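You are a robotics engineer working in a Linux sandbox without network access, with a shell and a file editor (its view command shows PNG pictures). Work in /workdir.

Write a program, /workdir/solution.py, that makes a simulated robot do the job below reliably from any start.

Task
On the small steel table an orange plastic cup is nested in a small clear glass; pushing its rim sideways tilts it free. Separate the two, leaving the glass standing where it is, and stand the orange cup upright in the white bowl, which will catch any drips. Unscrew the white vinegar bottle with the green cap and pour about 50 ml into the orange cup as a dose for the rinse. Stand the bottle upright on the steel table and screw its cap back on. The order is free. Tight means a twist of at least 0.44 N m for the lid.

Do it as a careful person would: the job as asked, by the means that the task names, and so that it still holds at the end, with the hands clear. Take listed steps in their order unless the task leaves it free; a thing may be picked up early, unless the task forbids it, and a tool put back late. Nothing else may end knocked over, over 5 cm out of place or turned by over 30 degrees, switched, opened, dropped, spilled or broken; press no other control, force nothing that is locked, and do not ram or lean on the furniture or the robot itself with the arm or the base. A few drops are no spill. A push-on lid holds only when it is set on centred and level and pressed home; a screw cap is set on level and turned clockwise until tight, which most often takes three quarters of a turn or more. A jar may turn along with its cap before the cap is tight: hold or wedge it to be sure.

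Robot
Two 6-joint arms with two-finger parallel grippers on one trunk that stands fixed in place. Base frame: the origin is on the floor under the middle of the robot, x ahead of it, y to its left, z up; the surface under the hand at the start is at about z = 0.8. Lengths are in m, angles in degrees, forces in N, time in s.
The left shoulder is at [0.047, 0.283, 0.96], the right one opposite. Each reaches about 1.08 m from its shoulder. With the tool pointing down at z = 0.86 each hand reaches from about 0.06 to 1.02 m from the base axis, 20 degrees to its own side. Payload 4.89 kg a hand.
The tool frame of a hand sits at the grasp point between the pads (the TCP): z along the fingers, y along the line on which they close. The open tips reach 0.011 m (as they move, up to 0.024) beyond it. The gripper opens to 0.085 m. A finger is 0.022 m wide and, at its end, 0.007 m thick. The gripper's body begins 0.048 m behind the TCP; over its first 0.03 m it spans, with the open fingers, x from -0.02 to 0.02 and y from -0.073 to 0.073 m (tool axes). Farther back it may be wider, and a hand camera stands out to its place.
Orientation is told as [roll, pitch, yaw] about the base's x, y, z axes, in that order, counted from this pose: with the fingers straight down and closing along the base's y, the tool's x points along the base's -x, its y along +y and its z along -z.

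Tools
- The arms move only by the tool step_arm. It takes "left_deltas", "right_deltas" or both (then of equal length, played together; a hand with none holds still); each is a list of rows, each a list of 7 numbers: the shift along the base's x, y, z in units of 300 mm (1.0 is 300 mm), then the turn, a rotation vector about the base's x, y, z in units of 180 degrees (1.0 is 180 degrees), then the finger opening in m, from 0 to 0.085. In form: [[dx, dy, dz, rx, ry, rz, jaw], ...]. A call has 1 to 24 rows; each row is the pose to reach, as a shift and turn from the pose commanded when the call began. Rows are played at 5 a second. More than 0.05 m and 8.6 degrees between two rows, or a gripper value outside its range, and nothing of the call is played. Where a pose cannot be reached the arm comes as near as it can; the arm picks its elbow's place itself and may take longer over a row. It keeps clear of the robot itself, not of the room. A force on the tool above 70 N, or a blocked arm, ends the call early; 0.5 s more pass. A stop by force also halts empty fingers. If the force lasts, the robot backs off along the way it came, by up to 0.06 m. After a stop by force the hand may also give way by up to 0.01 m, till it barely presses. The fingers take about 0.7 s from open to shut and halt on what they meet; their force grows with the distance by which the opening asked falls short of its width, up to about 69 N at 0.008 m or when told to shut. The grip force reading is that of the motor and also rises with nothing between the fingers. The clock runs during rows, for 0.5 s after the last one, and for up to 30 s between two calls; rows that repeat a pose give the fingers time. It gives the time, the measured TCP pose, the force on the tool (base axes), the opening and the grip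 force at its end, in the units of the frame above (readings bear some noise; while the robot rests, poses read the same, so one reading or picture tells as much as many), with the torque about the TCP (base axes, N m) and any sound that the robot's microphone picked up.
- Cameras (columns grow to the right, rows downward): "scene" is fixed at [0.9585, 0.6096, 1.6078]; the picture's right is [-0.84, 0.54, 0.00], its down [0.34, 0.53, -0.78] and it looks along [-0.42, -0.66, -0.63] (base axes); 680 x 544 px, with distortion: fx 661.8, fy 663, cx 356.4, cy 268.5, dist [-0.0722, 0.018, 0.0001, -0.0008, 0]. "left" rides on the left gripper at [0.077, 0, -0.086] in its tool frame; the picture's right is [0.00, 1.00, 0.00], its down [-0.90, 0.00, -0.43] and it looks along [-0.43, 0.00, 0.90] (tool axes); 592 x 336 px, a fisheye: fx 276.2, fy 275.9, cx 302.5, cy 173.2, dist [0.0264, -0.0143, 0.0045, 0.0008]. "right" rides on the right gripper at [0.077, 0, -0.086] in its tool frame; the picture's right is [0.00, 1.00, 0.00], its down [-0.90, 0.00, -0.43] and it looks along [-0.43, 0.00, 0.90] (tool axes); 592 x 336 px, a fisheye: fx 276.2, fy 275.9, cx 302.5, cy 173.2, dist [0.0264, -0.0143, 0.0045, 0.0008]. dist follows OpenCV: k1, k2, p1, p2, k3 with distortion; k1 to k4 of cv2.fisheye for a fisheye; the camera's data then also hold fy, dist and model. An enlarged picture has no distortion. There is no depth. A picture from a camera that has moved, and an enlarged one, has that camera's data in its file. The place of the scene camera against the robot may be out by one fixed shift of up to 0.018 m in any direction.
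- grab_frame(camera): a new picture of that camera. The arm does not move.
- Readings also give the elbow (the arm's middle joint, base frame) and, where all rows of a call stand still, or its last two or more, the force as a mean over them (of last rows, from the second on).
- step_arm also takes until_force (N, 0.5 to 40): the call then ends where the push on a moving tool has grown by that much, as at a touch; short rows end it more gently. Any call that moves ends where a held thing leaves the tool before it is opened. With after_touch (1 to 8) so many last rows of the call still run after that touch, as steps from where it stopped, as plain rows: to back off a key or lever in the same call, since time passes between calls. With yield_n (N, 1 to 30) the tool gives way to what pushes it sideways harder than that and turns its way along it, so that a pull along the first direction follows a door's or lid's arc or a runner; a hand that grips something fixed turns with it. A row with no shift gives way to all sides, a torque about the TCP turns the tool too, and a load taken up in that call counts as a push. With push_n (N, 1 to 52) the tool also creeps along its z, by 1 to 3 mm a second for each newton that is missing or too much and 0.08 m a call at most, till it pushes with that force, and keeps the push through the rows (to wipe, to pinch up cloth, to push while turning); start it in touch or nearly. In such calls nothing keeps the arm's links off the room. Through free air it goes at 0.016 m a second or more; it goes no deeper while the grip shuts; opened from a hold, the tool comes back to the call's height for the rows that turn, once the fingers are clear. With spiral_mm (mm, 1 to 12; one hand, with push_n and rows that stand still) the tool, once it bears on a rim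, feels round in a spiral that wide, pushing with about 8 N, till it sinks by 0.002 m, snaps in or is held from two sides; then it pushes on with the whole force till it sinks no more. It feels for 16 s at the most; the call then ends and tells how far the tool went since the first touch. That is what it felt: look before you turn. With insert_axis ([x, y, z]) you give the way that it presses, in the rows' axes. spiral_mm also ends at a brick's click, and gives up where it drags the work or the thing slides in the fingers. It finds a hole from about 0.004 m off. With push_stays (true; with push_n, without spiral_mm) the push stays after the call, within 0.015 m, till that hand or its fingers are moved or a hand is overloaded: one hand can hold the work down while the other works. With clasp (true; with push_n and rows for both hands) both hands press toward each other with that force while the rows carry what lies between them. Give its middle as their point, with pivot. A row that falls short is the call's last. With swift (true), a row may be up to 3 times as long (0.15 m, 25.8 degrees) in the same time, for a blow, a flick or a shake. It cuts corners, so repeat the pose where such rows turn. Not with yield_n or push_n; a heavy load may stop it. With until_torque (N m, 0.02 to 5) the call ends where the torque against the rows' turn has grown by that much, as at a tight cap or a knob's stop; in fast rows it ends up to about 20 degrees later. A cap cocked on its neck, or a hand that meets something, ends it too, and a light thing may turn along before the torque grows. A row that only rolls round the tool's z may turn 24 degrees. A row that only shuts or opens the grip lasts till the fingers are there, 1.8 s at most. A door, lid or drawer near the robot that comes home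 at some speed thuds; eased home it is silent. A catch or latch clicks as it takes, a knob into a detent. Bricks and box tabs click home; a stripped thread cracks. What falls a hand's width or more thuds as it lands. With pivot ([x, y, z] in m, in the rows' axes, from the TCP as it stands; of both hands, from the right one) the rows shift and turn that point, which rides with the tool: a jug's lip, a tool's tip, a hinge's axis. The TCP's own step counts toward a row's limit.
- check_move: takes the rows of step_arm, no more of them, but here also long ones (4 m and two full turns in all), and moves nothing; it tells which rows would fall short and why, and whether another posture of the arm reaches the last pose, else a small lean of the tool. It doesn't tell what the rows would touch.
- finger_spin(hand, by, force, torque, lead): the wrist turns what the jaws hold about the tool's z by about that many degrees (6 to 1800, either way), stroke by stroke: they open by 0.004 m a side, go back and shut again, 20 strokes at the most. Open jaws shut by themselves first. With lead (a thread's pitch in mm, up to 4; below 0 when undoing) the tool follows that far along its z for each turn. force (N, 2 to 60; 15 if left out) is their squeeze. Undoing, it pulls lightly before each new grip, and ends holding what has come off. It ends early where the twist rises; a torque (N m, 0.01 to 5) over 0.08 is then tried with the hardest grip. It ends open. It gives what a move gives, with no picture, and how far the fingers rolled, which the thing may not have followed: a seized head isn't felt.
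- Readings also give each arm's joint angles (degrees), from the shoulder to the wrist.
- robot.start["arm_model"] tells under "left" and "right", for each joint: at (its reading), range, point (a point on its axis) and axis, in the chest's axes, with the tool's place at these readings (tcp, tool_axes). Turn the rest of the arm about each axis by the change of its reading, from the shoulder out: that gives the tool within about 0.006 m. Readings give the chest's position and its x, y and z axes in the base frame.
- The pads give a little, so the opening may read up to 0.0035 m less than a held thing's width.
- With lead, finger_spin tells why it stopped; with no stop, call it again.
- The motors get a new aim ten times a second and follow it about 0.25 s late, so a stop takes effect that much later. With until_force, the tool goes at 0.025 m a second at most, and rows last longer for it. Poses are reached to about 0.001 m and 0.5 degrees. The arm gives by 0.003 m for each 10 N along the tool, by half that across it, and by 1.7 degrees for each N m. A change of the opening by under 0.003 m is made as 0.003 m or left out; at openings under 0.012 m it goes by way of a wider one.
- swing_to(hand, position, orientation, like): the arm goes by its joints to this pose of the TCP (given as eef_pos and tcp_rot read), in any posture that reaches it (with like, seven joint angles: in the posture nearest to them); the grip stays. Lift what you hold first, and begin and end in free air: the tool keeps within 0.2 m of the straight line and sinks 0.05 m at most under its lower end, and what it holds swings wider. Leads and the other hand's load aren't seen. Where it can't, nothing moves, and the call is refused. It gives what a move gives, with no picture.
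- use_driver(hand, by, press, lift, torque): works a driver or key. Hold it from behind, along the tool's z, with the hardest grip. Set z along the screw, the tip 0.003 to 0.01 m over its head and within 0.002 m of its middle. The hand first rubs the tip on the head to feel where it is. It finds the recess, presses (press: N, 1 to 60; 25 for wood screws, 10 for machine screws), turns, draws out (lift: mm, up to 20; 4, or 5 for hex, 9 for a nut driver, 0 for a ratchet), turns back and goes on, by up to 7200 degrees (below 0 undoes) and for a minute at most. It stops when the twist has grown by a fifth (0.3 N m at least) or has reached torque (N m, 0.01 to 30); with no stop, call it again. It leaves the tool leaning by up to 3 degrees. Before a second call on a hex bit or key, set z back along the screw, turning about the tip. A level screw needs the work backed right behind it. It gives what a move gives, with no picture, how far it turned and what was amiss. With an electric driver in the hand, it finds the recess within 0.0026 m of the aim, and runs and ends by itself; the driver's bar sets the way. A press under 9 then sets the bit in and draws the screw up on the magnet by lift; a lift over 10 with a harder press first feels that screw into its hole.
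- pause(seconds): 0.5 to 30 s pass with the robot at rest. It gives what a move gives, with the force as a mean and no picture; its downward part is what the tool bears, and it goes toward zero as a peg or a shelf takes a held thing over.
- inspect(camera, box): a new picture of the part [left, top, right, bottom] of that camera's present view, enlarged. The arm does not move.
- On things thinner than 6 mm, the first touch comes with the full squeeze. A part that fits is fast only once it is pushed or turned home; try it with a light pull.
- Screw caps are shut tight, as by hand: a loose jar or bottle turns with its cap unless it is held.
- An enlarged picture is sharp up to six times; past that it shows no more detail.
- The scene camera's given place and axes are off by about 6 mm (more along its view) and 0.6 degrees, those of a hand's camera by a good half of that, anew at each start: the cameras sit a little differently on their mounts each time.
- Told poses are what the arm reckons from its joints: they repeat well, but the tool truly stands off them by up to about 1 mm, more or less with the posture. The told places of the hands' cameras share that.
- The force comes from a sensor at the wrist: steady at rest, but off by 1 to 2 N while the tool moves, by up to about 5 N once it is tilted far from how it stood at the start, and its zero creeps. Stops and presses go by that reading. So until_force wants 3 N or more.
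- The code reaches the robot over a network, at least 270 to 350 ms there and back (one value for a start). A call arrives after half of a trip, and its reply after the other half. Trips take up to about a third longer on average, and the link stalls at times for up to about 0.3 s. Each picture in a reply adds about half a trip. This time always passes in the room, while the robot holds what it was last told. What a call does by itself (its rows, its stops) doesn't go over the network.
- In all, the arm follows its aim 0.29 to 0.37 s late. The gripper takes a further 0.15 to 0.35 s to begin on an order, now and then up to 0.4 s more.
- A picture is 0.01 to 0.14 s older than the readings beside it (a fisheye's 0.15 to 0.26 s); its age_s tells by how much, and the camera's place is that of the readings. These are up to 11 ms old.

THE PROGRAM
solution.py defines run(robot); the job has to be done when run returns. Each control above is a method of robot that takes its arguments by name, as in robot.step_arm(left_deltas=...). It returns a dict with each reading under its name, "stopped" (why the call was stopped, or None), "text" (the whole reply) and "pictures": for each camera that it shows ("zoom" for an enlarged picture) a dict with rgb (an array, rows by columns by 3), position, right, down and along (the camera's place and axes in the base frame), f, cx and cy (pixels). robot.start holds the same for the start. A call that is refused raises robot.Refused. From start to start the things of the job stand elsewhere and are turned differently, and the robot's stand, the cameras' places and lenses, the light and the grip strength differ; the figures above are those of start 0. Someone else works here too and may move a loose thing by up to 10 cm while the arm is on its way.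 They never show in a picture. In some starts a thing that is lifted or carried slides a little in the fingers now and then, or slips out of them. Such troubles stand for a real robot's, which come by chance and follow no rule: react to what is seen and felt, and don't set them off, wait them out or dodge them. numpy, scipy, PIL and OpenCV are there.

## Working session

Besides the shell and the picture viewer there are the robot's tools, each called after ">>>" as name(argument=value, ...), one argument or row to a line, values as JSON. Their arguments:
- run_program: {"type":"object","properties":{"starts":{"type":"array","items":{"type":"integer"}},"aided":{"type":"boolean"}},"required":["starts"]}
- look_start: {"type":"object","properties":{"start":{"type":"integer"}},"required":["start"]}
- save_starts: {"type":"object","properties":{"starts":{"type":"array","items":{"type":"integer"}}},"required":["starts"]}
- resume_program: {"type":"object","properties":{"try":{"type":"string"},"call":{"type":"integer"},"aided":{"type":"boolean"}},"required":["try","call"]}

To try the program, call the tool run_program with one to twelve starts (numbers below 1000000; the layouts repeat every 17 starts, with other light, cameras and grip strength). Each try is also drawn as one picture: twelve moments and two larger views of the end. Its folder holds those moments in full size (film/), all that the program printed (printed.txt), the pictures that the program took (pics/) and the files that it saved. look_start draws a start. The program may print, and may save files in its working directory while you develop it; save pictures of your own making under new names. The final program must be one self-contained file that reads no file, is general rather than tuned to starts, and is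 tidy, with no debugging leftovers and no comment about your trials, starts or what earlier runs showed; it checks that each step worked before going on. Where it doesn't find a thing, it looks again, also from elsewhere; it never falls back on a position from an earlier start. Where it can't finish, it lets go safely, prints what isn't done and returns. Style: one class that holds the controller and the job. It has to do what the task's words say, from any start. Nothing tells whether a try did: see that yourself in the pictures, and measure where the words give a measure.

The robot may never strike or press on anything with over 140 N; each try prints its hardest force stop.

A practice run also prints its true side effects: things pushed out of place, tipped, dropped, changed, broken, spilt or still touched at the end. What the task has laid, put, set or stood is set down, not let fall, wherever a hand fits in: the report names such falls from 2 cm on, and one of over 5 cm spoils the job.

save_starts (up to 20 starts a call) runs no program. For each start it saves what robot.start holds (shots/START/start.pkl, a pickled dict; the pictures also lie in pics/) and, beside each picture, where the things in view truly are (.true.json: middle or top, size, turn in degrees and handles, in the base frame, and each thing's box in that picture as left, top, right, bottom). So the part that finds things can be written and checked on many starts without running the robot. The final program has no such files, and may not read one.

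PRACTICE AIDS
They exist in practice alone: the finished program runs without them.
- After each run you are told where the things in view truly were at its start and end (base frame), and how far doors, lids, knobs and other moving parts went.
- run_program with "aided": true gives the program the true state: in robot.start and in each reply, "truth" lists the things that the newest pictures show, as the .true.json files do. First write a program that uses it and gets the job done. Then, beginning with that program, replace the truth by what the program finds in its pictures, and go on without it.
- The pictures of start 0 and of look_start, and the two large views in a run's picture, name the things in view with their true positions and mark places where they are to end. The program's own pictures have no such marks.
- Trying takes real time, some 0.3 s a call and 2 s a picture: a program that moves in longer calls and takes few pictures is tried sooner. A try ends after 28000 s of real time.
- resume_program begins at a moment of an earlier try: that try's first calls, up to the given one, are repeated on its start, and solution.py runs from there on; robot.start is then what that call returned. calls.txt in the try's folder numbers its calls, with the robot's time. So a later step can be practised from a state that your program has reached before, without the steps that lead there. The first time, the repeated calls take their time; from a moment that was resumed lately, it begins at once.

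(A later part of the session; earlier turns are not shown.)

```bash
cd /workdir && cat dev/p4_job.py
```

```text
    # ------------------------------------------------------------ things in the hands

    def carry(self, hand, name, origin, axis):
        """Note that a hand holds a thing, whose reference point and axis are given in the tool frame."""
        self.holding[hand] = name
        self.held[name] = origin, axis
        self.load[hand] = stack_balls(origin, axis, dict(cup=CUP_BALLS, bottle=BOTTLE_BALLS, cap=CAP_BALLS)[name])

    def take(self, hand, name, place, axis=UP):
        p, rot = self.pose(hand)
        self.bias.pop(name, None)
        self.carry(hand, name, (place - p) @ rot, axis @ rot)

    def grip(self, hand, name, opening):
        self.set_jaw(hand, opening)
        low, high = dict(cup=(0.045, 0.067), bottle=(0.058, 0.07), cap=(0.03, 0.04))[name]
        if not (self.holds(hand) and low < self.width(hand) < high):
            self.set_jaw(hand, min(opening + 0.03, OPEN))
            raise RuntimeError(f'the {name} is not between the fingers')

    def release(self, hand, opening=OPEN):
        self.held.pop(self.holding[hand], None)
        self.holding[hand], self.load[hand] = None, ()
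        self.set_jaw(hand, opening)

    def set_down(self, hand, opening):
        """Lower the held thing until it meets the table, and let go of it."""
        force, reach = (7, 0.055) if self.holding[hand] == 'bottle' else (4, 0.035)
        if not self.feel(hand, self.aim[hand][0] - reach * UP, force, speed=0.012):
            raise RuntimeError(f'the {self.holding[hand]} does not meet the table')
        self.release(hand, opening)

    def held_place(self, hand):
        """Where the reference point of the thing in a hand is."""
        p, rot = self.pose(hand)
        return p + rot @ self.held[self.holding[hand]][0]

    def placing(self, name, place, rot):
        """The tool pose, close to the axes rot, that has a held thing upright at a place."""
        origin, axis = self.held[name]
        rot = righted(rot, axis)
        return place - rot @ origin, rot

    def seen_in_hand(self, hand, name, mark):
        """Where a mark on a held thing is now, given where it was (both in the tool frame); None if it is not seen.

        The mark is the middle of the cup's rim, of the bottle's collar or of the cap.
        """
        p, rot = self.pose(hand)
        centre, up = p + rot @ mark, rot @ self.held[name][1]
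        if name == 'bottle':
            view = self.picture(hand, centre - 0.01 * up, 0.042)
            found = [collar_middle(view, outline) for outline in blobs(view, 'green', 1400, 7)]
        else:
            if name == 'cup':
                view = self.picture(hand, centre - 0.03 * up, 0.062)
                fits = [fit_outline(view, outline, CUP, centre, up) for outline in blobs(view, 'orange', 15000, 9)]
            else:
                view = self.picture(hand, centre, 0.036)
                middle, side = project(view, centre + np.outer([0, 0.012], rot[:, 1]))[:, 0]
                arcs = [outline[np.abs(outline[:, 0] - middle) < side - middle] for outline in blobs(view, 'green', 15000, 9)]
                fits = [fit_outline(view, arc, CAP, centre, up) for arc in arcs if len(arc) > 100]
            found = [place for place, _, borne in fits
                     if borne > 0.45 or borne > 0.35 and np.linalg.norm(place - centre) < 0.009]
        found = [(place - p) @ rot for place in found]
        limits = (0.045, 0.008, 0.022) if name == 'bottle' else (0.018, 0.008, 0.02)
        found = [seen for seen in found if (np.abs(seen - mark) < limits).all()]
        return min(found, key=lambda seen: np.linalg.norm(seen - mark), default=None)

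    def slide(self, hand, name):
        """How far the mark on a held thing is from where it is believed to be; None if it is not seen.

        The first look after gripping only teaches how far the camera is out on it.
        """
        if not self.holds(hand):
            raise RuntimeError(f'the {name} has slipped out of the fingers')
        origin, axis = self.held[name]
        mark = origin + COLLAR_HEIGHT * (name == 'bottle') * axis
        seen = self.seen_in_hand(hand, name, mark + self.bias.get(name, 0.0))
        return None if seen is None else (seen - self.bias.setdefault(name, seen - mark) - mark) * (1, 0, 1)

    def check_hold(self, hand, name):
        """Make sure that the hand still holds the thing, and follow it if it has slid. The bottle also turns as it slides."""
        slide = self.slide(hand, name)
        if slide is not None:
            origin, axis = self.held[name]
            if name == 'bottle':
                turned = unit(axis + 0.8 * (slide - (slide @ axis) * axis) / (COLLAR_HEIGHT - GRIP_HEIGHT))
                origin, axis = origin + COLLAR_HEIGHT * (axis - turned), turned
            self.carry(hand, name, origin + slide, axis)
        return slide is not None

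    def check_bottle(self):
        """Make sure that the bottle sits well enough in the fingers to pour from it."""
        if self.tilt > DRY_TILT:
            slide = self.slide(HOLDER, 'bottle')
            astray = slide is not None and np.linalg.norm(slide) > 0.008
        else:
            seen = self.check_hold(HOLDER, 'bottle')
            foot, axis = self.held['bottle']
            astray = np.linalg.norm(foot + GRIP_HEIGHT * axis) > 0.015 if seen else 'bottle' in self.bias
        if astray:
            raise RuntimeError('the bottle has slid in the fingers')

    # ------------------------------------------------------------ the cup

    def plan_cup(self):
        """The hand that moves the cup, and its axes as it takes it."""
        options = []
        for hand, (dip, roll) in itertools.product(HANDS, [(90, 0), *itertools.product((80, 70, 60), (0, 180))]):
            rots = np.array([pointing(azimuth, dip, roll) for azimuth in range(0, 360, 15)])
            (first, first_risk), (last, last_risk) = (self.cup_stations(hand, rots, name) for name in ('cup', 'bowl'))
            cost = (np.nan_to_num(np.abs(first[:, None] - last).sum(-1), nan=1e6) / 2 + 6 * (90 - dip)
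                    + (first_risk + self.effort(hand, first) / 4)[:, None] + last_risk).min(1)
            options.append((cost.min(), hand, rots[cost.argmin()]))
        cost, *plan = min(options, key=lambda option: option[0])
        if cost >= 1e6:
            raise RuntimeError('neither hand reaches both the cup and the bowl')
        return plan

    def cup_stations(self, hand, rots, name):
        """Joint sets for holding the cup where a thing stands, with each of these tool axes, and their risk."""
        p = at_height(self.place[name], STOOD_RIM_Z) + np.outer([0, 0.045, 0.09], UP)
        q = arm_joints(hand, p, rots[:, None], 1)
        close = ('cup', 'glass', 'bowl') if 'bowl' in (name, self.under_cup()) else ('cup', 'glass')
        gap = self.gaps(hand, q, close, OPEN, (), self.parked_balls(OTHER[hand])).min(1)
        return q[:, 0], np.where(gap > 0.008, 6000 * np.maximum(0.035 - gap, 0), 1e6)

    def reach_cup(self):
        """Bring open fingers round the cup's rim, following the cup if it is moved meanwhile; gives the hand."""
        for _ in range(4):
            hand, rot = self.plan_cup()
            self.calibrate(hand)
            self.park(OTHER[hand])
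            self.jaw[hand] = OPEN
            self.travel(hand, (self.place['cup'] + 0.075 * UP, rot), wrist=1, rest=2)
            expected = self.place['cup']
            if self.spot(hand, 'cup', 0.02):
                self.line(hand, self.place['cup'] + 0.035 * UP, speed=0.08, rest=2)
                if (self.spot(hand, 'cup', 0.008) and not self.feel(hand, self.place['cup'] - 0.003 * UP, force=5)
                        and self.spot(hand, 'cup', 0.006)):
                    return hand
                self.line(hand, at_height(self.aim[hand][0], NESTED_RIM_Z + 0.075), speed=0.08)
            elif self.place['cup'] is expected:
                self.locate(hand, 'cup')
        raise RuntimeError('the fingers did not get round the cup')

    def lift_cup(self, hand, pose):
        """Lift the cup straight up from the pose in which the hand gripped it, until it clears the bowl."""
        p, rot = pose
        self.line(hand, p + 0.025 * UP, rot, speed=0.03, spin=6, rest=0)
        self.line(hand, at_height(p, STOOD_RIM_Z + 0.085), speed=0.06, rest=2)

    def glass_stayed(self, lift):
        """Whether the scene camera shows the glass's rim on the table rather than higher up by lift."""
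        view = self.picture('scene')
        grids = (level_grid(self.place['glass'], (0.055, 0.055), 0.001, GLASS_RIM[0] + rise) for rise in (0.0, lift))
        standing, lifted = (rim_scores(view, grid, GLASS_RIM[1], False)[43:-43, 43:-43].max() for grid in grids)
        return lifted < max(standing, 0.22)

    def free_cup(self, hand):
        """Push the rim of the gripped cup sideways, so that it tilts free of the glass, and lift it out."""
        p, rot = self.aim[hand]
        heel = self.place['glass'] - CUP_HEIGHT * UP + CUP[1][1] * rot[:, 1]
        for angle in (4.0, 7.0, 10.0):
            tilt = turn(np.cross(UP, rot[:, 1]), angle)
            self.line(hand, heel + tilt @ (p - heel), tilt @ rot, speed=0.01, spin=6)
            self.lift_cup(hand, (p, rot))
            if self.glass_stayed(self.aim[hand][0][2] - p[2]):
                return
            self.feel(hand, p, force=5)
        self.release(hand)
        self.place['cup'] = self.place['glass']
        raise RuntimeError('the glass comes up with the cup')

    def take_cup(self):
        hand = self.reach_cup()
        self.grip(hand, 'cup', 0.057)
        nested = self.under_cup() == 'glass'
        rim = self.place.pop('cup')
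        self.take(hand, 'cup', rim)
        self.check_hold(hand, 'cup')
        if nested:
            self.place['glass'] = rim
            self.free_cup(hand)
        else:
            self.lift_cup(hand, self.aim[hand])
        self.check_hold(hand, 'cup')

    def hold_over_bowl(self, hand):
        """Bring the cup to where the bowl is seen under it."""
        self.glance('bottle')
        for attempt in range(6):
            over = at_height(self.place['bowl'], STOOD_RIM_Z + 0.08)
            upright = righted(self.aim[hand][1], self.held['cup'][1])
            rots = np.array([turn(UP, angle) @ upright for angle in range(-165, 166, 15)])
            q, risk = self.cup_stations(hand, rots, 'bowl')
            rot = rots[np.argmin(self.effort(hand, q) + risk)]
            self.travel(hand, self.placing('cup', over, rot), level=True, speed=0.12, rest=2)
            if self.spot(hand, 'bowl', 0.015):
                return
            if apart(self.place['bowl'], over) < 0.001:
                aside = over + 0.05 * (1 + attempt) * UP - 0.05 * at_height(rot[:, 0], 0)
                self.travel(hand, self.placing('cup', aside, rot), level=True, speed=0.12, rest=2)
                self.spot(hand, 'bowl', 0.015)
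        raise RuntimeError('the bowl is not under the cup')

    def stand_cup(self):
        hand, = (hand for hand in HANDS if self.holding[hand] == 'cup')
        self.hold_over_bowl(hand)
        self.check_hold(hand, 'cup')
        rim, rot = at_height(self.place['bowl'], STOOD_RIM_Z), self.aim[hand][1]
        self.line(hand, *self.placing('cup', rim + 0.06 * UP, rot), speed=0.06, rest=0)
        self.feel(hand, self.placing('cup', rim - 0.008 * UP, rot)[0], force=4)
        self.check_hold(hand, 'cup')
        p = self.aim[hand][0]
        if self.held_place(hand)[2] > STOOD_RIM_Z + 0.008:
            self.line(hand, at_height(p, STOOD_RIM_Z + 0.085), speed=0.06)
            raise RuntimeError('the cup does not reach the floor of the bowl')
        self.release(hand)
        self.place['cup'] = rim
        self.line(hand, p + 0.075 * UP, speed=0.08, rest=2)
        if not self.spot(hand, 'cup', 0.02) or apart(self.place['cup'], self.place['bowl']) > 0.015:
            raise RuntimeError('the cup does not stand in the bowl')
        del self.place['bowl']
        self.to_do.remove(STAND_CUP)

    # ------------------------------------------------------------ taking and opening the bottle

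    def tippings(self, wrist, rot, foot):
        """Clear ways to tip the bottle over the cup, best first: (cost, azimuth, tool axes before, joints before).

        rot are any tool axes with the bottle vertical, and foot is the middle of its foot in the tool frame.
        """
        axis = rot.T @ UP
        scene = dict(jaw=0.064, load=stack_balls(foot, axis, BOTTLE_BALLS), other=self.parked_balls(HELPER))
        facing = np.degrees(np.arctan2(rot[1, 2], rot[0, 2]))
        sides = np.array([-110, -90, -70, -50, 50, 70, 90, 110])
        found = []
        for towards in range(0, 360, 15):
            uprights = np.array([turn(UP, towards + side - facing) @ rot for side in sides])
            p, rots = pour_poses(self.place['cup'], towards, uprights, foot + MOUTH_HEIGHT * axis, TILTS)
            room = self.path_gap(HOLDER, (p, rots), wrist, ignore=('bottle', 'cup', 'bowl', 'table'), **scene)
            for k in np.flatnonzero(room > 0.012):
                if self.path_gap(HOLDER, (p[k], rots[k]), wrist, ignore=('bottle',), **scene) > 0.005:
                    q = arm_joints(HOLDER, p[k], rots[k], wrist)
                    cost = (4000 * max(0.045 - room[k], 0) + 1.5 * abs(abs(sides[k]) - 90)
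                            + np.ptp(q[:, :5], axis=0).sum() / 4 + 2 * max(35 - np.abs(q[:, 4]).min(), 0))
                    found.append((cost, towards, uprights[k], q[0]))
        return sorted(found, key=lambda way: way[0])

    def cap_axes(self, hand, place, other):
        """Tool axes, pointing down, for work on the cap of a bottle at a place, and the hand's least clearance there.

        other are the balls of the other arm.
        """
        rots, _ = overhead((90,), range(0, 360, 20))
        p = at_height(place, CAP_Z + 0.012) + np.outer([0, 0.03, 0.06], UP)
        q = arm_joints(hand, p, rots[:, None], 1)
        roll = np.nan_to_num(np.abs(q[:, 0, 5]))
        return rots[roll.argmin()], self.gaps(hand, q[roll < 160], ('bottle',), 0.056, (), other).min()

    def plan_bottle(self, place):
        """The wrist's posture and the tool axes for taking a bottle at a place from the side; None if there are none."""
        grip = at_height(place, TABLE_Z + GRIP_HEIGHT)
        scene = dict(ignore=('bottle',), other=self.parked_balls(HELPER))
        options = []
        for wrist, dip in itertools.product((-1, 1), (5, 12)):
            rots = np.array([pointing(azimuth, dip) for azimuth in range(-180, 180, 10)])
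            inwards = np.array([0.11, 0.07, 0.035, 0, 0, 0])[:, None] * rots[:, None, :, 2]
            p = grip - inwards + np.outer([0, 0, 0, 0, 0.05, 0.10], UP)
            q = arm_joints(HOLDER, p, rots[:, None], wrist)
            room = self.path_gap(HOLDER, (p, rots[:, None]), wrist, jaw=OPEN, load=(), **scene)
            usable = [k for k in np.flatnonzero(room > 0.01)
                      if self.cap_axes(HELPER, place, padded(*robot_balls(HOLDER, q[k, 3], 0.064)))[1] > 0.012]
< truncated lines 276-455 >
...ngers did not get round the cap')
        self.grip(hand, 'cap', 0.031)
        self.take(hand, 'cap', self.place.pop('cap'))
        self.carry(hand, 'cap', self.held['cap'][0] * (1, 0, 1), self.held['cap'][1])
        self.cap = 'held'
        self.line(hand, self.aim[hand][0] + 0.02 * UP, speed=0.06, rest=2)
        self.check_hold(hand, 'cap')

    # ------------------------------------------------------------ pouring

    def ways_to_pour(self):
        hand = HOLDER
        foot, axis = self.held['bottle']
        ways = self.tippings(self.wrist(hand), righted(self.aim[hand][1], axis), foot)
        return sorted(ways, key=lambda way: way[0] + np.abs(way[3] - self.joints(hand)).sum() / 3)

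    def watching_pose(self, towards, postures):
        """A pose of the helping hand that shows its camera the inside of the cup, clear of the pouring arm."""
        hand = HELPER
        offset, axes = self.mount[hand]
        sight = axes @ np.array([0.0, -np.sin(0.30), np.cos(0.30)])
        in_tool = np.stack([np.cross(axes[:, 0], sight), axes[:, 0], sight], -1)
        choices = np.array(list(itertools.product(range(-120, 121, 20), range(0, 360, 30), (0.19, 0.23, 0.28))))
        looks = np.array([pointing(towards + side + 180, 60, roll) for side, roll, _ in choices])
        rot = looks @ in_tool.T
        p = self.place['cup'] - 0.012 * UP - choices[:, 2:] * looks[..., 2] - rot @ offset
        q = arm_joints(hand, p, rot, 1)
        middles, radii = self.balls(HOLDER, postures)
        gap = self.gaps(hand, q, other=(middles.reshape(-1, 3), np.tile(radii, len(postures))))
        over_cup = np.linalg.norm((p - self.place['cup'])[:, :2], axis=1) < 0.07
        cost = (self.effort(hand, q) / 4 + 5000 * np.maximum(0.04 - gap, 0) + 800 * choices[:, 2] + 100 * over_cup
                + np.abs(choices[:, 0]) / 3 + np.where(gap > 0.015, 0, 1e6))
        return (p[cost.argmin()], rot[cost.argmin()]) if cost.min() < 1e6 else None

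    def tip_path(self, tilts):
        foot, axis = self.held['bottle']
        towards, upright = self.tipping
        return pour_poses(self.place['cup'], towards, righted(upright, axis), foot + MOUTH_HEIGHT * axis, np.asarray(tilts, float))

    def tip(self, tilt, spin=18.0):
        p, rot = self.tip_path(np.linspace(self.tilt, tilt, int(abs(tilt - self.tilt) / 4) + 2)[1:])
        start = tuple(part[None] for part in self.aim[HOLDER])
        self.tilt, self.steepest = tilt, max(tilt, self.steepest)
        self.follow(HOLDER, joined(start, (p, rot)), speed=0.08, spin=spin, rest=0)

    def bring_bottle(self):
        """Lift the bottle, hold it upright beside the bowl, and put the other hand where it looks into the cup."""
        hand = HOLDER
        self.park(HELPER)
        self.check_hold(hand, 'bottle')
        for _ in range(4):
            self.glance('cup')
            ways = self.ways_to_pour()
            if self.tilt is None:
                self.tilt = 0.0
                self.line(hand, self.aim[hand][0] + 0.025 * UP, speed=0.04)
                self.check_bottle()
            for _, towards, upright, _ in ways[:25]:
                self.tipping = towards, upright
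                p, rot = self.tip_path(TILTS)
                watch = self.watching_pose(towards, arm_joints(hand, p, rot, self.wrist(hand)))
                path = watch and self.route(hand, self.aim[hand], (p[0], rot[0]), self.wrist(hand), True, 100)
                if path is not None:
                    break
            else:
                raise RuntimeError('there is no room to pour')
            self.follow(hand, path, speed=0.1, spin=25)
            self.check_bottle()
            self.travel(HELPER, watch, rest=2)
            view = self.picture(HELPER, self.place['cup'] - 0.012 * UP, 0.058)
            seen = self.sight(view, 'cup', 0.015)
            if seen is not None:
                self.place['cup'], self.cup_view = seen['place'], view
                return
            self.note([self.picture(HELPER)], ['cup'])
            self.park(HELPER)
        raise RuntimeError('the cup is not where it is looked for')

    def gauge(self):
        """Look how much is in the cup."""
        view = self.picture(HELPER, self.place['cup'] - 0.012 * UP, 0.058)
        if not stands_still(view, self.cup_view, self.place['cup']):
            raise RuntimeError('the cup has been moved')
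        self.poured = liquid_in_cup(view, self.dry_wall, self.place['cup'])

    def let_run(self):
        """Tip the bottle until it runs, then on by ever smaller steps, until the dose is all but in the cup."""
        self.gauge()
        had, stepped, flow = self.poured, self.now['time'], 0.0
        for count in range(200):
            missing, since = self.DOSE - self.poured, self.now['time'] - stepped
            if missing < self.RUN_ON * flow + 0.5:
                return
            step = np.interp(self.tilt, [55, 78], [3.0, 1.4])
            wanted = np.interp(missing, [8, 25], [0.8, 3.0])
            if self.poured == had == 0:
                change = step
                if count % 3 == 0:
                    self.check_bottle()
            elif since > 2.8 and flow < wanted:
                change = step * np.interp(missing, [5, 30], [0.15, 0.4])
            elif since > 0.5 and flow > 2 * wanted + 3:
                change = -0.5 * step
            else:
                change = 0.0
            if self.tilt + change > TILTS[-1]:
                raise RuntimeError('the bottle has run dry')
            then, had = self.now['time'], self.poured
            if change:
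                self.tip(self.tilt + change)
                stepped = self.now['time']
            else:
                self.call('pause', seconds=0.5)
            self.gauge()
            flow = max(self.poured - had, 0.0) / (self.now['time'] - then)
        raise RuntimeError('the vinegar does not run')

    def pour(self):
        self.bring_bottle()
        if self.dry_wall is None:
            self.dry_wall = wall_greyness(self.cup_view, self.place['cup'])
        self.tip(DRY_TILT)
        self.check_bottle()
        self.tip(max(self.steepest - 3.0, DRY_TILT + 6.0))
        while self.poured < self.DOSE - 3:
            self.let_run()
            running = self.tilt
            self.tip(running - 8, spin=30)
            self.call('pause', seconds=1.5)
            self.gauge()
            if self.poured < self.DOSE - 3:
                self.tip(running - 0.5, spin=6)
        self.to_do.remove(POUR)

    def return_bottle(self):
        """Right the bottle, stand it where it stood, let it settle, and grip it again."""
        hand = HOLDER
        if self.tilt > 0:
            self.tip(0.0)
        self.park(HELPER)
        self.check_hold(hand, 'bottle')
        stand = at_height(self.place['bottle'], TABLE_Z)
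        self.travel(hand, self.placing('bottle', stand + 0.025 * UP, self.grip_axes), level=True, speed=0.1, spin=25)
        self.check_hold(hand, 'bottle')
        self.line(hand, *self.placing('bottle', stand + 0.025 * UP, self.grip_axes), speed=0.04, spin=10, rest=0)
        self.set_down(hand, 0.068)
        self.tilt = None
        self.set_jaw(hand, 0.08)
        self.line(hand, at_height(self.aim[hand][0], TABLE_Z + GRIP_HEIGHT), self.grip_axes, speed=0.03, spin=10)
        self.grip_bottle()

    # ------------------------------------------------------------ closing the bottle

    def line_up_cap(self):
        """Hold the cap level and centred over the bottle's mouth."""
        rot, _ = self.cap_axes(HELPER, self.place['bottle'], self.balls(HOLDER))
        self.travel(HELPER, self.placing('cap', at_height(self.place['bottle'], SEATED_CAP_Z + 0.055), rot),
                    ignore=('bottle',), rest=2)
        for _ in range(5):
            before, rot = self.aim[HELPER]
            self.check_hold(HELPER, 'cap')
            self.peek(HELPER, 'bottle')
            p, rot = self.placing('cap', at_height(self.place['bottle'], SEATED_CAP_Z + 0.035), rot)
            self.line(HELPER, p + before - self.pose(HELPER)[0], rot, speed=0.04, spin=10, rest=2)
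            if np.linalg.norm(self.aim[HELPER][0] - before) < 0.0008:
                return

    def cap_rise(self):
        """How far the held cap is over the height at which it sits on the neck."""
        return self.held_place(HELPER)[2] - SEATED_CAP_Z

    def seat_cap(self):
        """Lower the cap onto the neck, feeling round for it if it rests on the rim."""
        for spiral in (4, 7):
            self.line_up_cap()
            over = self.aim[HELPER][0]
            self.line(HELPER, over - 0.014 * UP, speed=0.04, rest=0)
            touched = self.feel(HELPER, over - 0.043 * UP, force=5, speed=0.008)
            if touched and self.cap_rise() > 0.006:
                self.play(HELPER, *(np.array([part] * 3) for part in self.aim[HELPER]), push_n=8, spiral_mm=spiral)
            if touched and abs(self.cap_rise()) < 0.006 and self.holds(HELPER):
                self.place['bottle'] = at_height(self.place['bottle'], CAP_Z)
                self.release(HELPER, 0.056)
                self.cap = 'on'
                return
            self.line(HELPER, over, speed=0.04)
        self.lay_cap()
        raise RuntimeError('the cap does not sit down on the neck')

    def tighten(self):
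        """Screw the cap tight, and make sure that it went down its thread."""
        p, rot = self.aim[HELPER]
        self.line(HELPER, at_height(self.place['bottle'], p[2]), righted(rot, -UP), speed=0.02, spin=10)
        self.feel(HELPER, at_height(self.place['bottle'], SEATED_CAP_Z + 0.011))
        rolled = 0.0
        for _ in range(3):
            reply = self.spin(720, 30, self.TIGHT)
            rolled += reply['fingers rolled']
            if 'torque asked' in reply['text']:
                break
        self.jaw[HELPER] = 0.056
        self.line(HELPER, at_height(self.place['bottle'], CAP_Z + 0.06), speed=0.05, rest=2)
        seen = self.peek(HELPER, 'bottle')
        if 'torque asked' not in reply['text'] or rolled < 150 or seen is not None and seen['free'][2] > CAP_Z + 0.004:
            self.cap = 'askew'
            raise RuntimeError('the cap has not gone down its thread')
        self.to_do.remove(CLOSE_BOTTLE)

    # ------------------------------------------------------------ the job

    def draw_back(self, hand):
        """Open an empty hand and take it away from whatever is close to it."""
        p, rot = self.aim[hand]
        if self.gaps(hand, self.joints(hand)[None], jaw=self.width(hand))[0] < 0.015:
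            self.set_jaw(hand, min(max(self.jaw[hand], self.width(hand) + 0.02), OPEN))
            self.line(hand, p + 0.07 * UP if rot[2, 2] < -0.5 else p - 0.11 * rot[:, 2], speed=0.06)

    def put_aside(self, hand):
        """Hold what is in a hand close over the nearest free part of the table."""
        name = self.holding[hand]
        places, room = self.free_places(name)
        height = dict(cup=CUP_HEIGHT, cap=LAID_CAP_Z - TABLE_Z, bottle=0.0)[name]
        p, rot = self.placing(name, places + (height + 0.025) * UP, self.aim[hand][1])
        gap = self.gaps(hand, arm_joints(hand, p[:, None] + np.outer([0, 0.06], UP), rot, self.wrist(hand)), (name,))
        nearest = min(p[(room > 0.06) & (gap.min(1) > 0.005)], key=lambda place: apart(place, self.aim[hand][0]))
        self.travel(hand, (nearest, rot), level=True, ignore=(name,), speed=0.1)

    def let_go(self, hand):
        """Set down what a hand still holds, and take the hand out of the way."""
        name = self.holding[hand]
        if name is not None:
            if name != 'bottle' or self.tilt is not None:
                self.attempt(self.put_aside, hand)
                self.feel(hand, at_height(self.aim[hand][0], TABLE_Z + 0.02), force=5)
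            self.place[name], self.tilt = self.held_place(hand), None if name == 'bottle' else self.tilt
            self.release(hand, self.width(hand) + 0.004)
        self.draw_back(hand)
        self.park(hand, self.wrist(hand))

    def lose(self, hand):
        """Note that the held thing has left the fingers; it is looked for under the hand."""
        name, under = self.holding[hand], self.held_place(hand)
        self.release(hand, self.jaw[hand])
        if name == 'bottle':
            self.place[name], self.tilt = at_height(under, self.place[name][2]), None
        elif name == 'cap':
            self.place[name], self.cap = at_height(under, LAID_CAP_Z), 'loose'
        else:
            self.place[name] = at_height(under, CUP_RIM_Z['table'])

    def recover(self):
        """After a step has gone wrong: right the bottle, see what the hands hold, and look where things are."""
        if self.tilt:
            self.tip(0.0)
        self.call('pause', seconds=1.5)
        for hand in (HELPER, HOLDER):
            if self.holding[hand] is not None and not self.holds(hand):
                self.lose(hand)
            if self.holding[hand] is None:
                self.draw_back(hand)
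        self.glance('cup', 'bottle')

    def next_step(self):
        """The step that comes next, by the state that things are in; None when all is done."""
        if not self.oriented:
            return self.get_bearings
        if STAND_CUP in self.to_do:
            return self.stand_cup if 'cup' in self.held else self.take_cup
        if CLOSE_BOTTLE not in self.to_do:
            return None
        if 'bottle' not in self.held:
            return self.take_bottle
        if self.tilt is not None:
            return self.return_bottle
        if POUR in self.to_do:
            return dict(on=self.unscrew, held=self.lay_cap, loose=self.pour)[self.cap]
        return dict(loose=self.fetch_cap, held=self.seat_cap, on=self.tighten, askew=self.unscrew)[self.cap]

    def attempt(self, step, *arguments):
        """Run a step; tells whether it worked, and prints why if it did not."""
        try:
            step(*arguments)
            return True
        except Exception as trouble:
            print(f"{step.__name__.replace('_', ' ')}: {trouble}")
            return False

    def work(self):
        """Do the steps, each up to four times. A bottle that has been opened is shut again even if the pour fails."""
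        failures, given_up = Counter(), []
        while (step := self.next_step()) is not None:
            if self.attempt(step):
                continue
            self.attempt(self.recover)
            failures[step.__name__] += 1
            if failures[step.__name__] >= 4:
                if POUR not in self.to_do or self.cap == 'on':
                    break
                self.to_do.remove(POUR)
                given_up.append(POUR)
        for hand in (HELPER, HOLDER):
            self.attempt(self.let_go, hand)
        for part in given_up + self.to_do:
            print('Not done:', part)


def run(robot):
    VinegarDose(robot).work()
```

```bash
cd /workdir && sed -n 272,458p dev/p4_job.py
```

```text
            q = arm_joints(HOLDER, p, rots[:, None], wrist)
            room = self.path_gap(HOLDER, (p, rots[:, None]), wrist, jaw=OPEN, load=(), **scene)
            usable = [k for k in np.flatnonzero(room > 0.01)
                      if self.cap_axes(HELPER, place, padded(*robot_balls(HOLDER, q[k, 3], 0.064)))[1] > 0.012]
            ways = self.tippings(wrist, rots[0], -GRIP_HEIGHT * UP @ rots[0]) if usable else []
            for k in usable if ways else ():
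                costs = [way[0] + np.abs(way[3] - q[k, -1]).sum() / 3 for way in ways]
                cost = (min(costs) + 5000 * max(0.04 - room[k], 0) + 2 * max(35 - np.abs(q[k, :, 4]).min(), 0) + 5 * dip)
                options.append((cost, wrist, rots[k], q[k, 3], ways[np.argmin(costs)][3]))
        for _, wrist, rot, holding, before in sorted(options, key=lambda option: option[0])[:8]:
            load = stack_balls(-GRIP_HEIGHT * UP @ rot, UP @ rot, BOTTLE_BALLS)
            _, cost = self.cap_stations(self.cap_places(place), padded(*robot_balls(HOLDER, holding, 0.064, load)))
            if (cost < 150).sum() > 3 and self.route(HOLDER, (grip + 0.03 * UP, rot), arm_chain(HOLDER, before)[:2], wrist,
                                                     True, 60, jaw=0.064, load=load, **scene) is not None:
                return wrist, rot
        return None

    def free_places(self, name):
        """Places on the table, away from its edges, and the room that all but one thing leave at each."""
        places = level_grid(self.table, TABLE_HALF - 0.07, 0.05, TABLE_Z).reshape(-1, 3)
        return places, np.min([distance_to(thing, places) for thing in self.things((name,))], axis=0)

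    def better_place(self):
        """A free place, not far from the bottle, where the two hands can work on it."""
        places, room = self.free_places('bottle')
        away = np.linalg.norm((places - self.place['bottle'])[:, :2], axis=1)
        cost = away + np.linalg.norm(places - self.table, axis=1) + 2 * np.maximum(0.1 - room, 0)
        for k in [k for k in np.argsort(cost) if room[k] > 0.06 and away[k] > 0.05][:12]:
            if self.plan_bottle(places[k]) is not None:
                return places[k]
        raise RuntimeError('there is no place where the two hands can work on the bottle')

    def move_bottle(self):
        """Carry the shut bottle by its cap, close over the table, to a better place."""
        if self.cap != 'on':
            raise RuntimeError('the open bottle stands where the hands cannot work on it')
        goal = self.better_place()
        hand = max(HANDS, key=lambda hand: min(0.04, *(self.cap_axes(hand, place, self.parked_balls(OTHER[hand]))[1]
                                                       for place in (self.place['bottle'], goal))))
        self.calibrate(hand)
        self.park(OTHER[hand])
        self.over_cap(hand)
        self.onto_cap(hand)
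        self.grip(hand, 'cap', 0.026)
        self.take(hand, 'bottle', at_height(self.place['bottle'], TABLE_Z))
        self.line(hand, self.aim[hand][0] + 0.02 * UP, speed=0.04)
        try:
            self.travel(hand, self.placing('bottle', at_height(goal, TABLE_Z + 0.02), self.aim[hand][1]), level=True,
                        ignore=('bottle',), speed=0.08)
        finally:
            self.place['bottle'] = at_height(self.aim[hand][0], CAP_Z)
            self.set_down(hand, 0.056)
        self.line(hand, self.place['bottle'] + 0.07 * UP, speed=0.08, rest=2)
        if not self.spot(hand, 'bottle', 0.02):
            raise RuntimeError('the bottle does not stand where it was put')

    def take_bottle(self):
        """Grip the standing bottle from the side, with the other hand looking on from above."""
        for _ in range(4):
            self.glance('bottle', 'cup')
            plan = self.plan_bottle(self.place['bottle'])
            if plan is None:
                self.move_bottle()
                continue
            wrist, rot = plan
            self.calibrate(HELPER)
            self.park(HELPER)
            grip = at_height(self.place['bottle'], TABLE_Z + GRIP_HEIGHT)
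            self.jaw[HOLDER] = OPEN
            self.travel(HOLDER, (grip - 0.11 * rot[:, 2], rot), wrist=wrist)
            above, _ = self.cap_axes(HELPER, grip, self.balls(HOLDER))
            self.travel(HELPER, (at_height(grip, CAP_Z + 0.07), above), wrist=1, rest=2)
            if not self.spot(HELPER, 'bottle', 0.012):
                continue
            grip = at_height(self.place['bottle'], TABLE_Z + GRIP_HEIGHT)
            self.line(HOLDER, grip - 0.055 * rot[:, 2], speed=0.08)
            if self.spot(HELPER, 'bottle', 0.003) and not self.feel(HOLDER, grip, force=6) and self.spot(HELPER, 'bottle', 0.004):
                self.grip_bottle()
                return
            self.line(HOLDER, grip - 0.11 * rot[:, 2], speed=0.08)
        raise RuntimeError('the fingers did not get round the bottle')

    def grip_bottle(self):
        self.set_jaw(HOLDER, 0.072)
        self.grip(HOLDER, 'bottle', 0.054)
        self.take(HOLDER, 'bottle', at_height(self.place['bottle'], TABLE_Z))
        self.grip_axes = self.aim[HOLDER][1]

    def spin(self, by, force, torque):
        """Turn the cap with the helping hand, following its thread; gives the reply."""
        reply = self.call('finger_spin', hand=HELPER, by=by, force=force, torque=torque, lead=3 * np.sign(by))
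        self.aim[HELPER] = self.pose(HELPER)
        return reply

    def over_cap(self, hand):
        """Bring a hand, pointing down, over the cap on the bottle."""
        rot, _ = self.cap_axes(hand, self.place['bottle'], self.balls(OTHER[hand]))
        self.jaw[hand] = 0.056
        self.travel(hand, (at_height(self.place['bottle'], CAP_Z + 0.06), rot), wrist=1, rest=2)
        if not self.spot(hand, 'bottle', 0.015):
            raise RuntimeError('the cap is not seen under the hand')
        self.line(hand, at_height(self.place['bottle'], CAP_Z + 0.045), speed=0.06, rest=0)

    def onto_cap(self, hand):
        """Lower the open fingers round the cap on the bottle."""
        if self.feel(hand, at_height(self.place['bottle'], CAP_Z + 0.012), force=6):
            raise RuntimeError('the fingers met the cap on their way down')

    def unscrew(self):
        self.over_cap(HELPER)
        self.take(HOLDER, 'bottle', at_height(self.place['bottle'], TABLE_Z))
        self.onto_cap(HELPER)
        for force, torque in ((30, 1.5), (45, 2.0), (60, 3.0)):
            if 'come off' in self.spin(-720, force, torque)['text']:
                break
        else:
            raise RuntimeError('the cap does not come off')
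        self.jaw[HELPER] = self.width(HELPER) - 0.004
        self.cap = 'held'
        self.take(HELPER, 'cap', self.pose(HELPER)[0] - 0.012 * UP)
        self.place['bottle'] = at_height(self.place['bottle'], TABLE_Z + COLLAR_HEIGHT)
        if self.feel(HELPER, self.aim[HELPER][0] + 0.035 * UP, force=8):
            raise RuntimeError('the cap still hangs on the bottle')
        self.check_hold(HELPER, 'cap')

    def cap_stations(self, places, other):
        """The best axes of the helping hand for holding the cap at each of these places, and their cost."""
        rots, _ = overhead((90,), range(0, 360, 30))
        q = arm_joints(HELPER, places[:, None, None] + np.outer([0.012, 0.07, 0.13], UP), rots[:, None], 1)
        gap = self.gaps(HELPER, q, ('table', 'cap'), 0.06, (), other).min(-1)
        effort = self.effort(HELPER, q[:, :, 0])
        cost = effort / 4 + np.where(gap > 0.008, 5000 * np.maximum(0.04 - gap, 0), 1e6)
        return rots[(cost + effort).argmin(1)], cost.min(1)

    def cap_places(self, bottle):
        """Places on the table, away from its edges, where the cap of a bottle at a place might be put."""
        places = level_grid(self.table, TABLE_HALF - 0.06, 0.026, LAID_CAP_Z).reshape(-1, 3)
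        return places[np.abs(np.linalg.norm((places - bottle)[:, :2], axis=1) - 0.19) < 0.09]

    def lay_cap(self):
        """Set the cap down on a free part of the table, out of the way of the pour."""
        hand = HELPER
        self.glance('cup')
        places = self.cap_places(self.place['bottle'])
        rots, cost = self.cap_stations(places, self.balls(HOLDER))
        cost += 500 * np.linalg.norm((places - self.place['bottle'])[:, :2], axis=1)
        cost += 1500 * np.maximum(0.1 - (TABLE_HALF - np.abs(places - self.table)[:, :2]).min(1), 0)
        for _, towards, upright, _ in self.ways_to_pour()[:1]:
            self.tipping = towards, upright
            middles, radii = self.balls(HOLDER, arm_joints(HOLDER, *self.tip_path(TILTS), self.wrist(HOLDER)))
            room = (np.linalg.norm(places[:, None, None] - middles, axis=-1) - radii).min((1, 2))
            cost += 8000 * np.maximum(0.075 - room, 0)
        if cost.min() >= 1e6:
            raise RuntimeError('there is no free place for the cap')
        place, rot = places[cost.argmin()], rots[cost.argmin()]
        self.travel(hand, self.placing('cap', place + 0.035 * UP, rot), level=True, speed=0.12)
        self.check_hold(hand, 'cap')
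        self.line(hand, *self.placing('cap', place + 0.012 * UP, rot), speed=0.04, rest=0)
        self.set_down(hand, 0.06)
        self.cap, self.place['cap'] = 'loose', place
        self.line(hand, at_height(self.aim[hand][0], LAID_CAP_Z + 0.07), speed=0.08, rest=2)
        if not self.spot(hand, 'cap', 0.02):
            raise RuntimeError('the cap does not lie where it was put')

    def fetch_cap(self):
        """Take the cap from the table, centred and level in the fingers."""
        hand = HELPER
        for _ in range(4):
            expected = self.place['cap']
            (rot,), (cost,) = self.cap_stations(expected[None], self.balls(HOLDER))
            if cost >= 1e6:
                raise RuntimeError('the cap lies out of reach')
            self.jaw[hand] = 0.06
            self.travel(hand, (expected + 0.07 * UP, rot), wrist=1, rest=2)
            if self.spot(hand, 'cap', 0.02):
                self.line(hand, self.place['cap'] + 0.045 * UP, speed=0.06, rest=2)
                if (self.spot(hand, 'cap', 0.008) and not self.feel(hand, self.place['cap'] + 0.0125 * UP, force=5)
                        and self.spot(hand, 'cap', 0.004)):
                    break
                self.line(hand, at_height(self.aim[hand][0], LAID_CAP_Z + 0.07), speed=0.08)
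            elif self.place['cap'] is expected:
                self.locate(hand, 'cap')
        else:
            raise RuntimeError('the fingers did not get round the cap')
        self.grip(hand, 'cap', 0.031)
        self.take(hand, 'cap', self.place.pop('cap'))
        self.carry(hand, 'cap', self.held['cap'][0] * (1, 0, 1), self.held['cap'][1])
```

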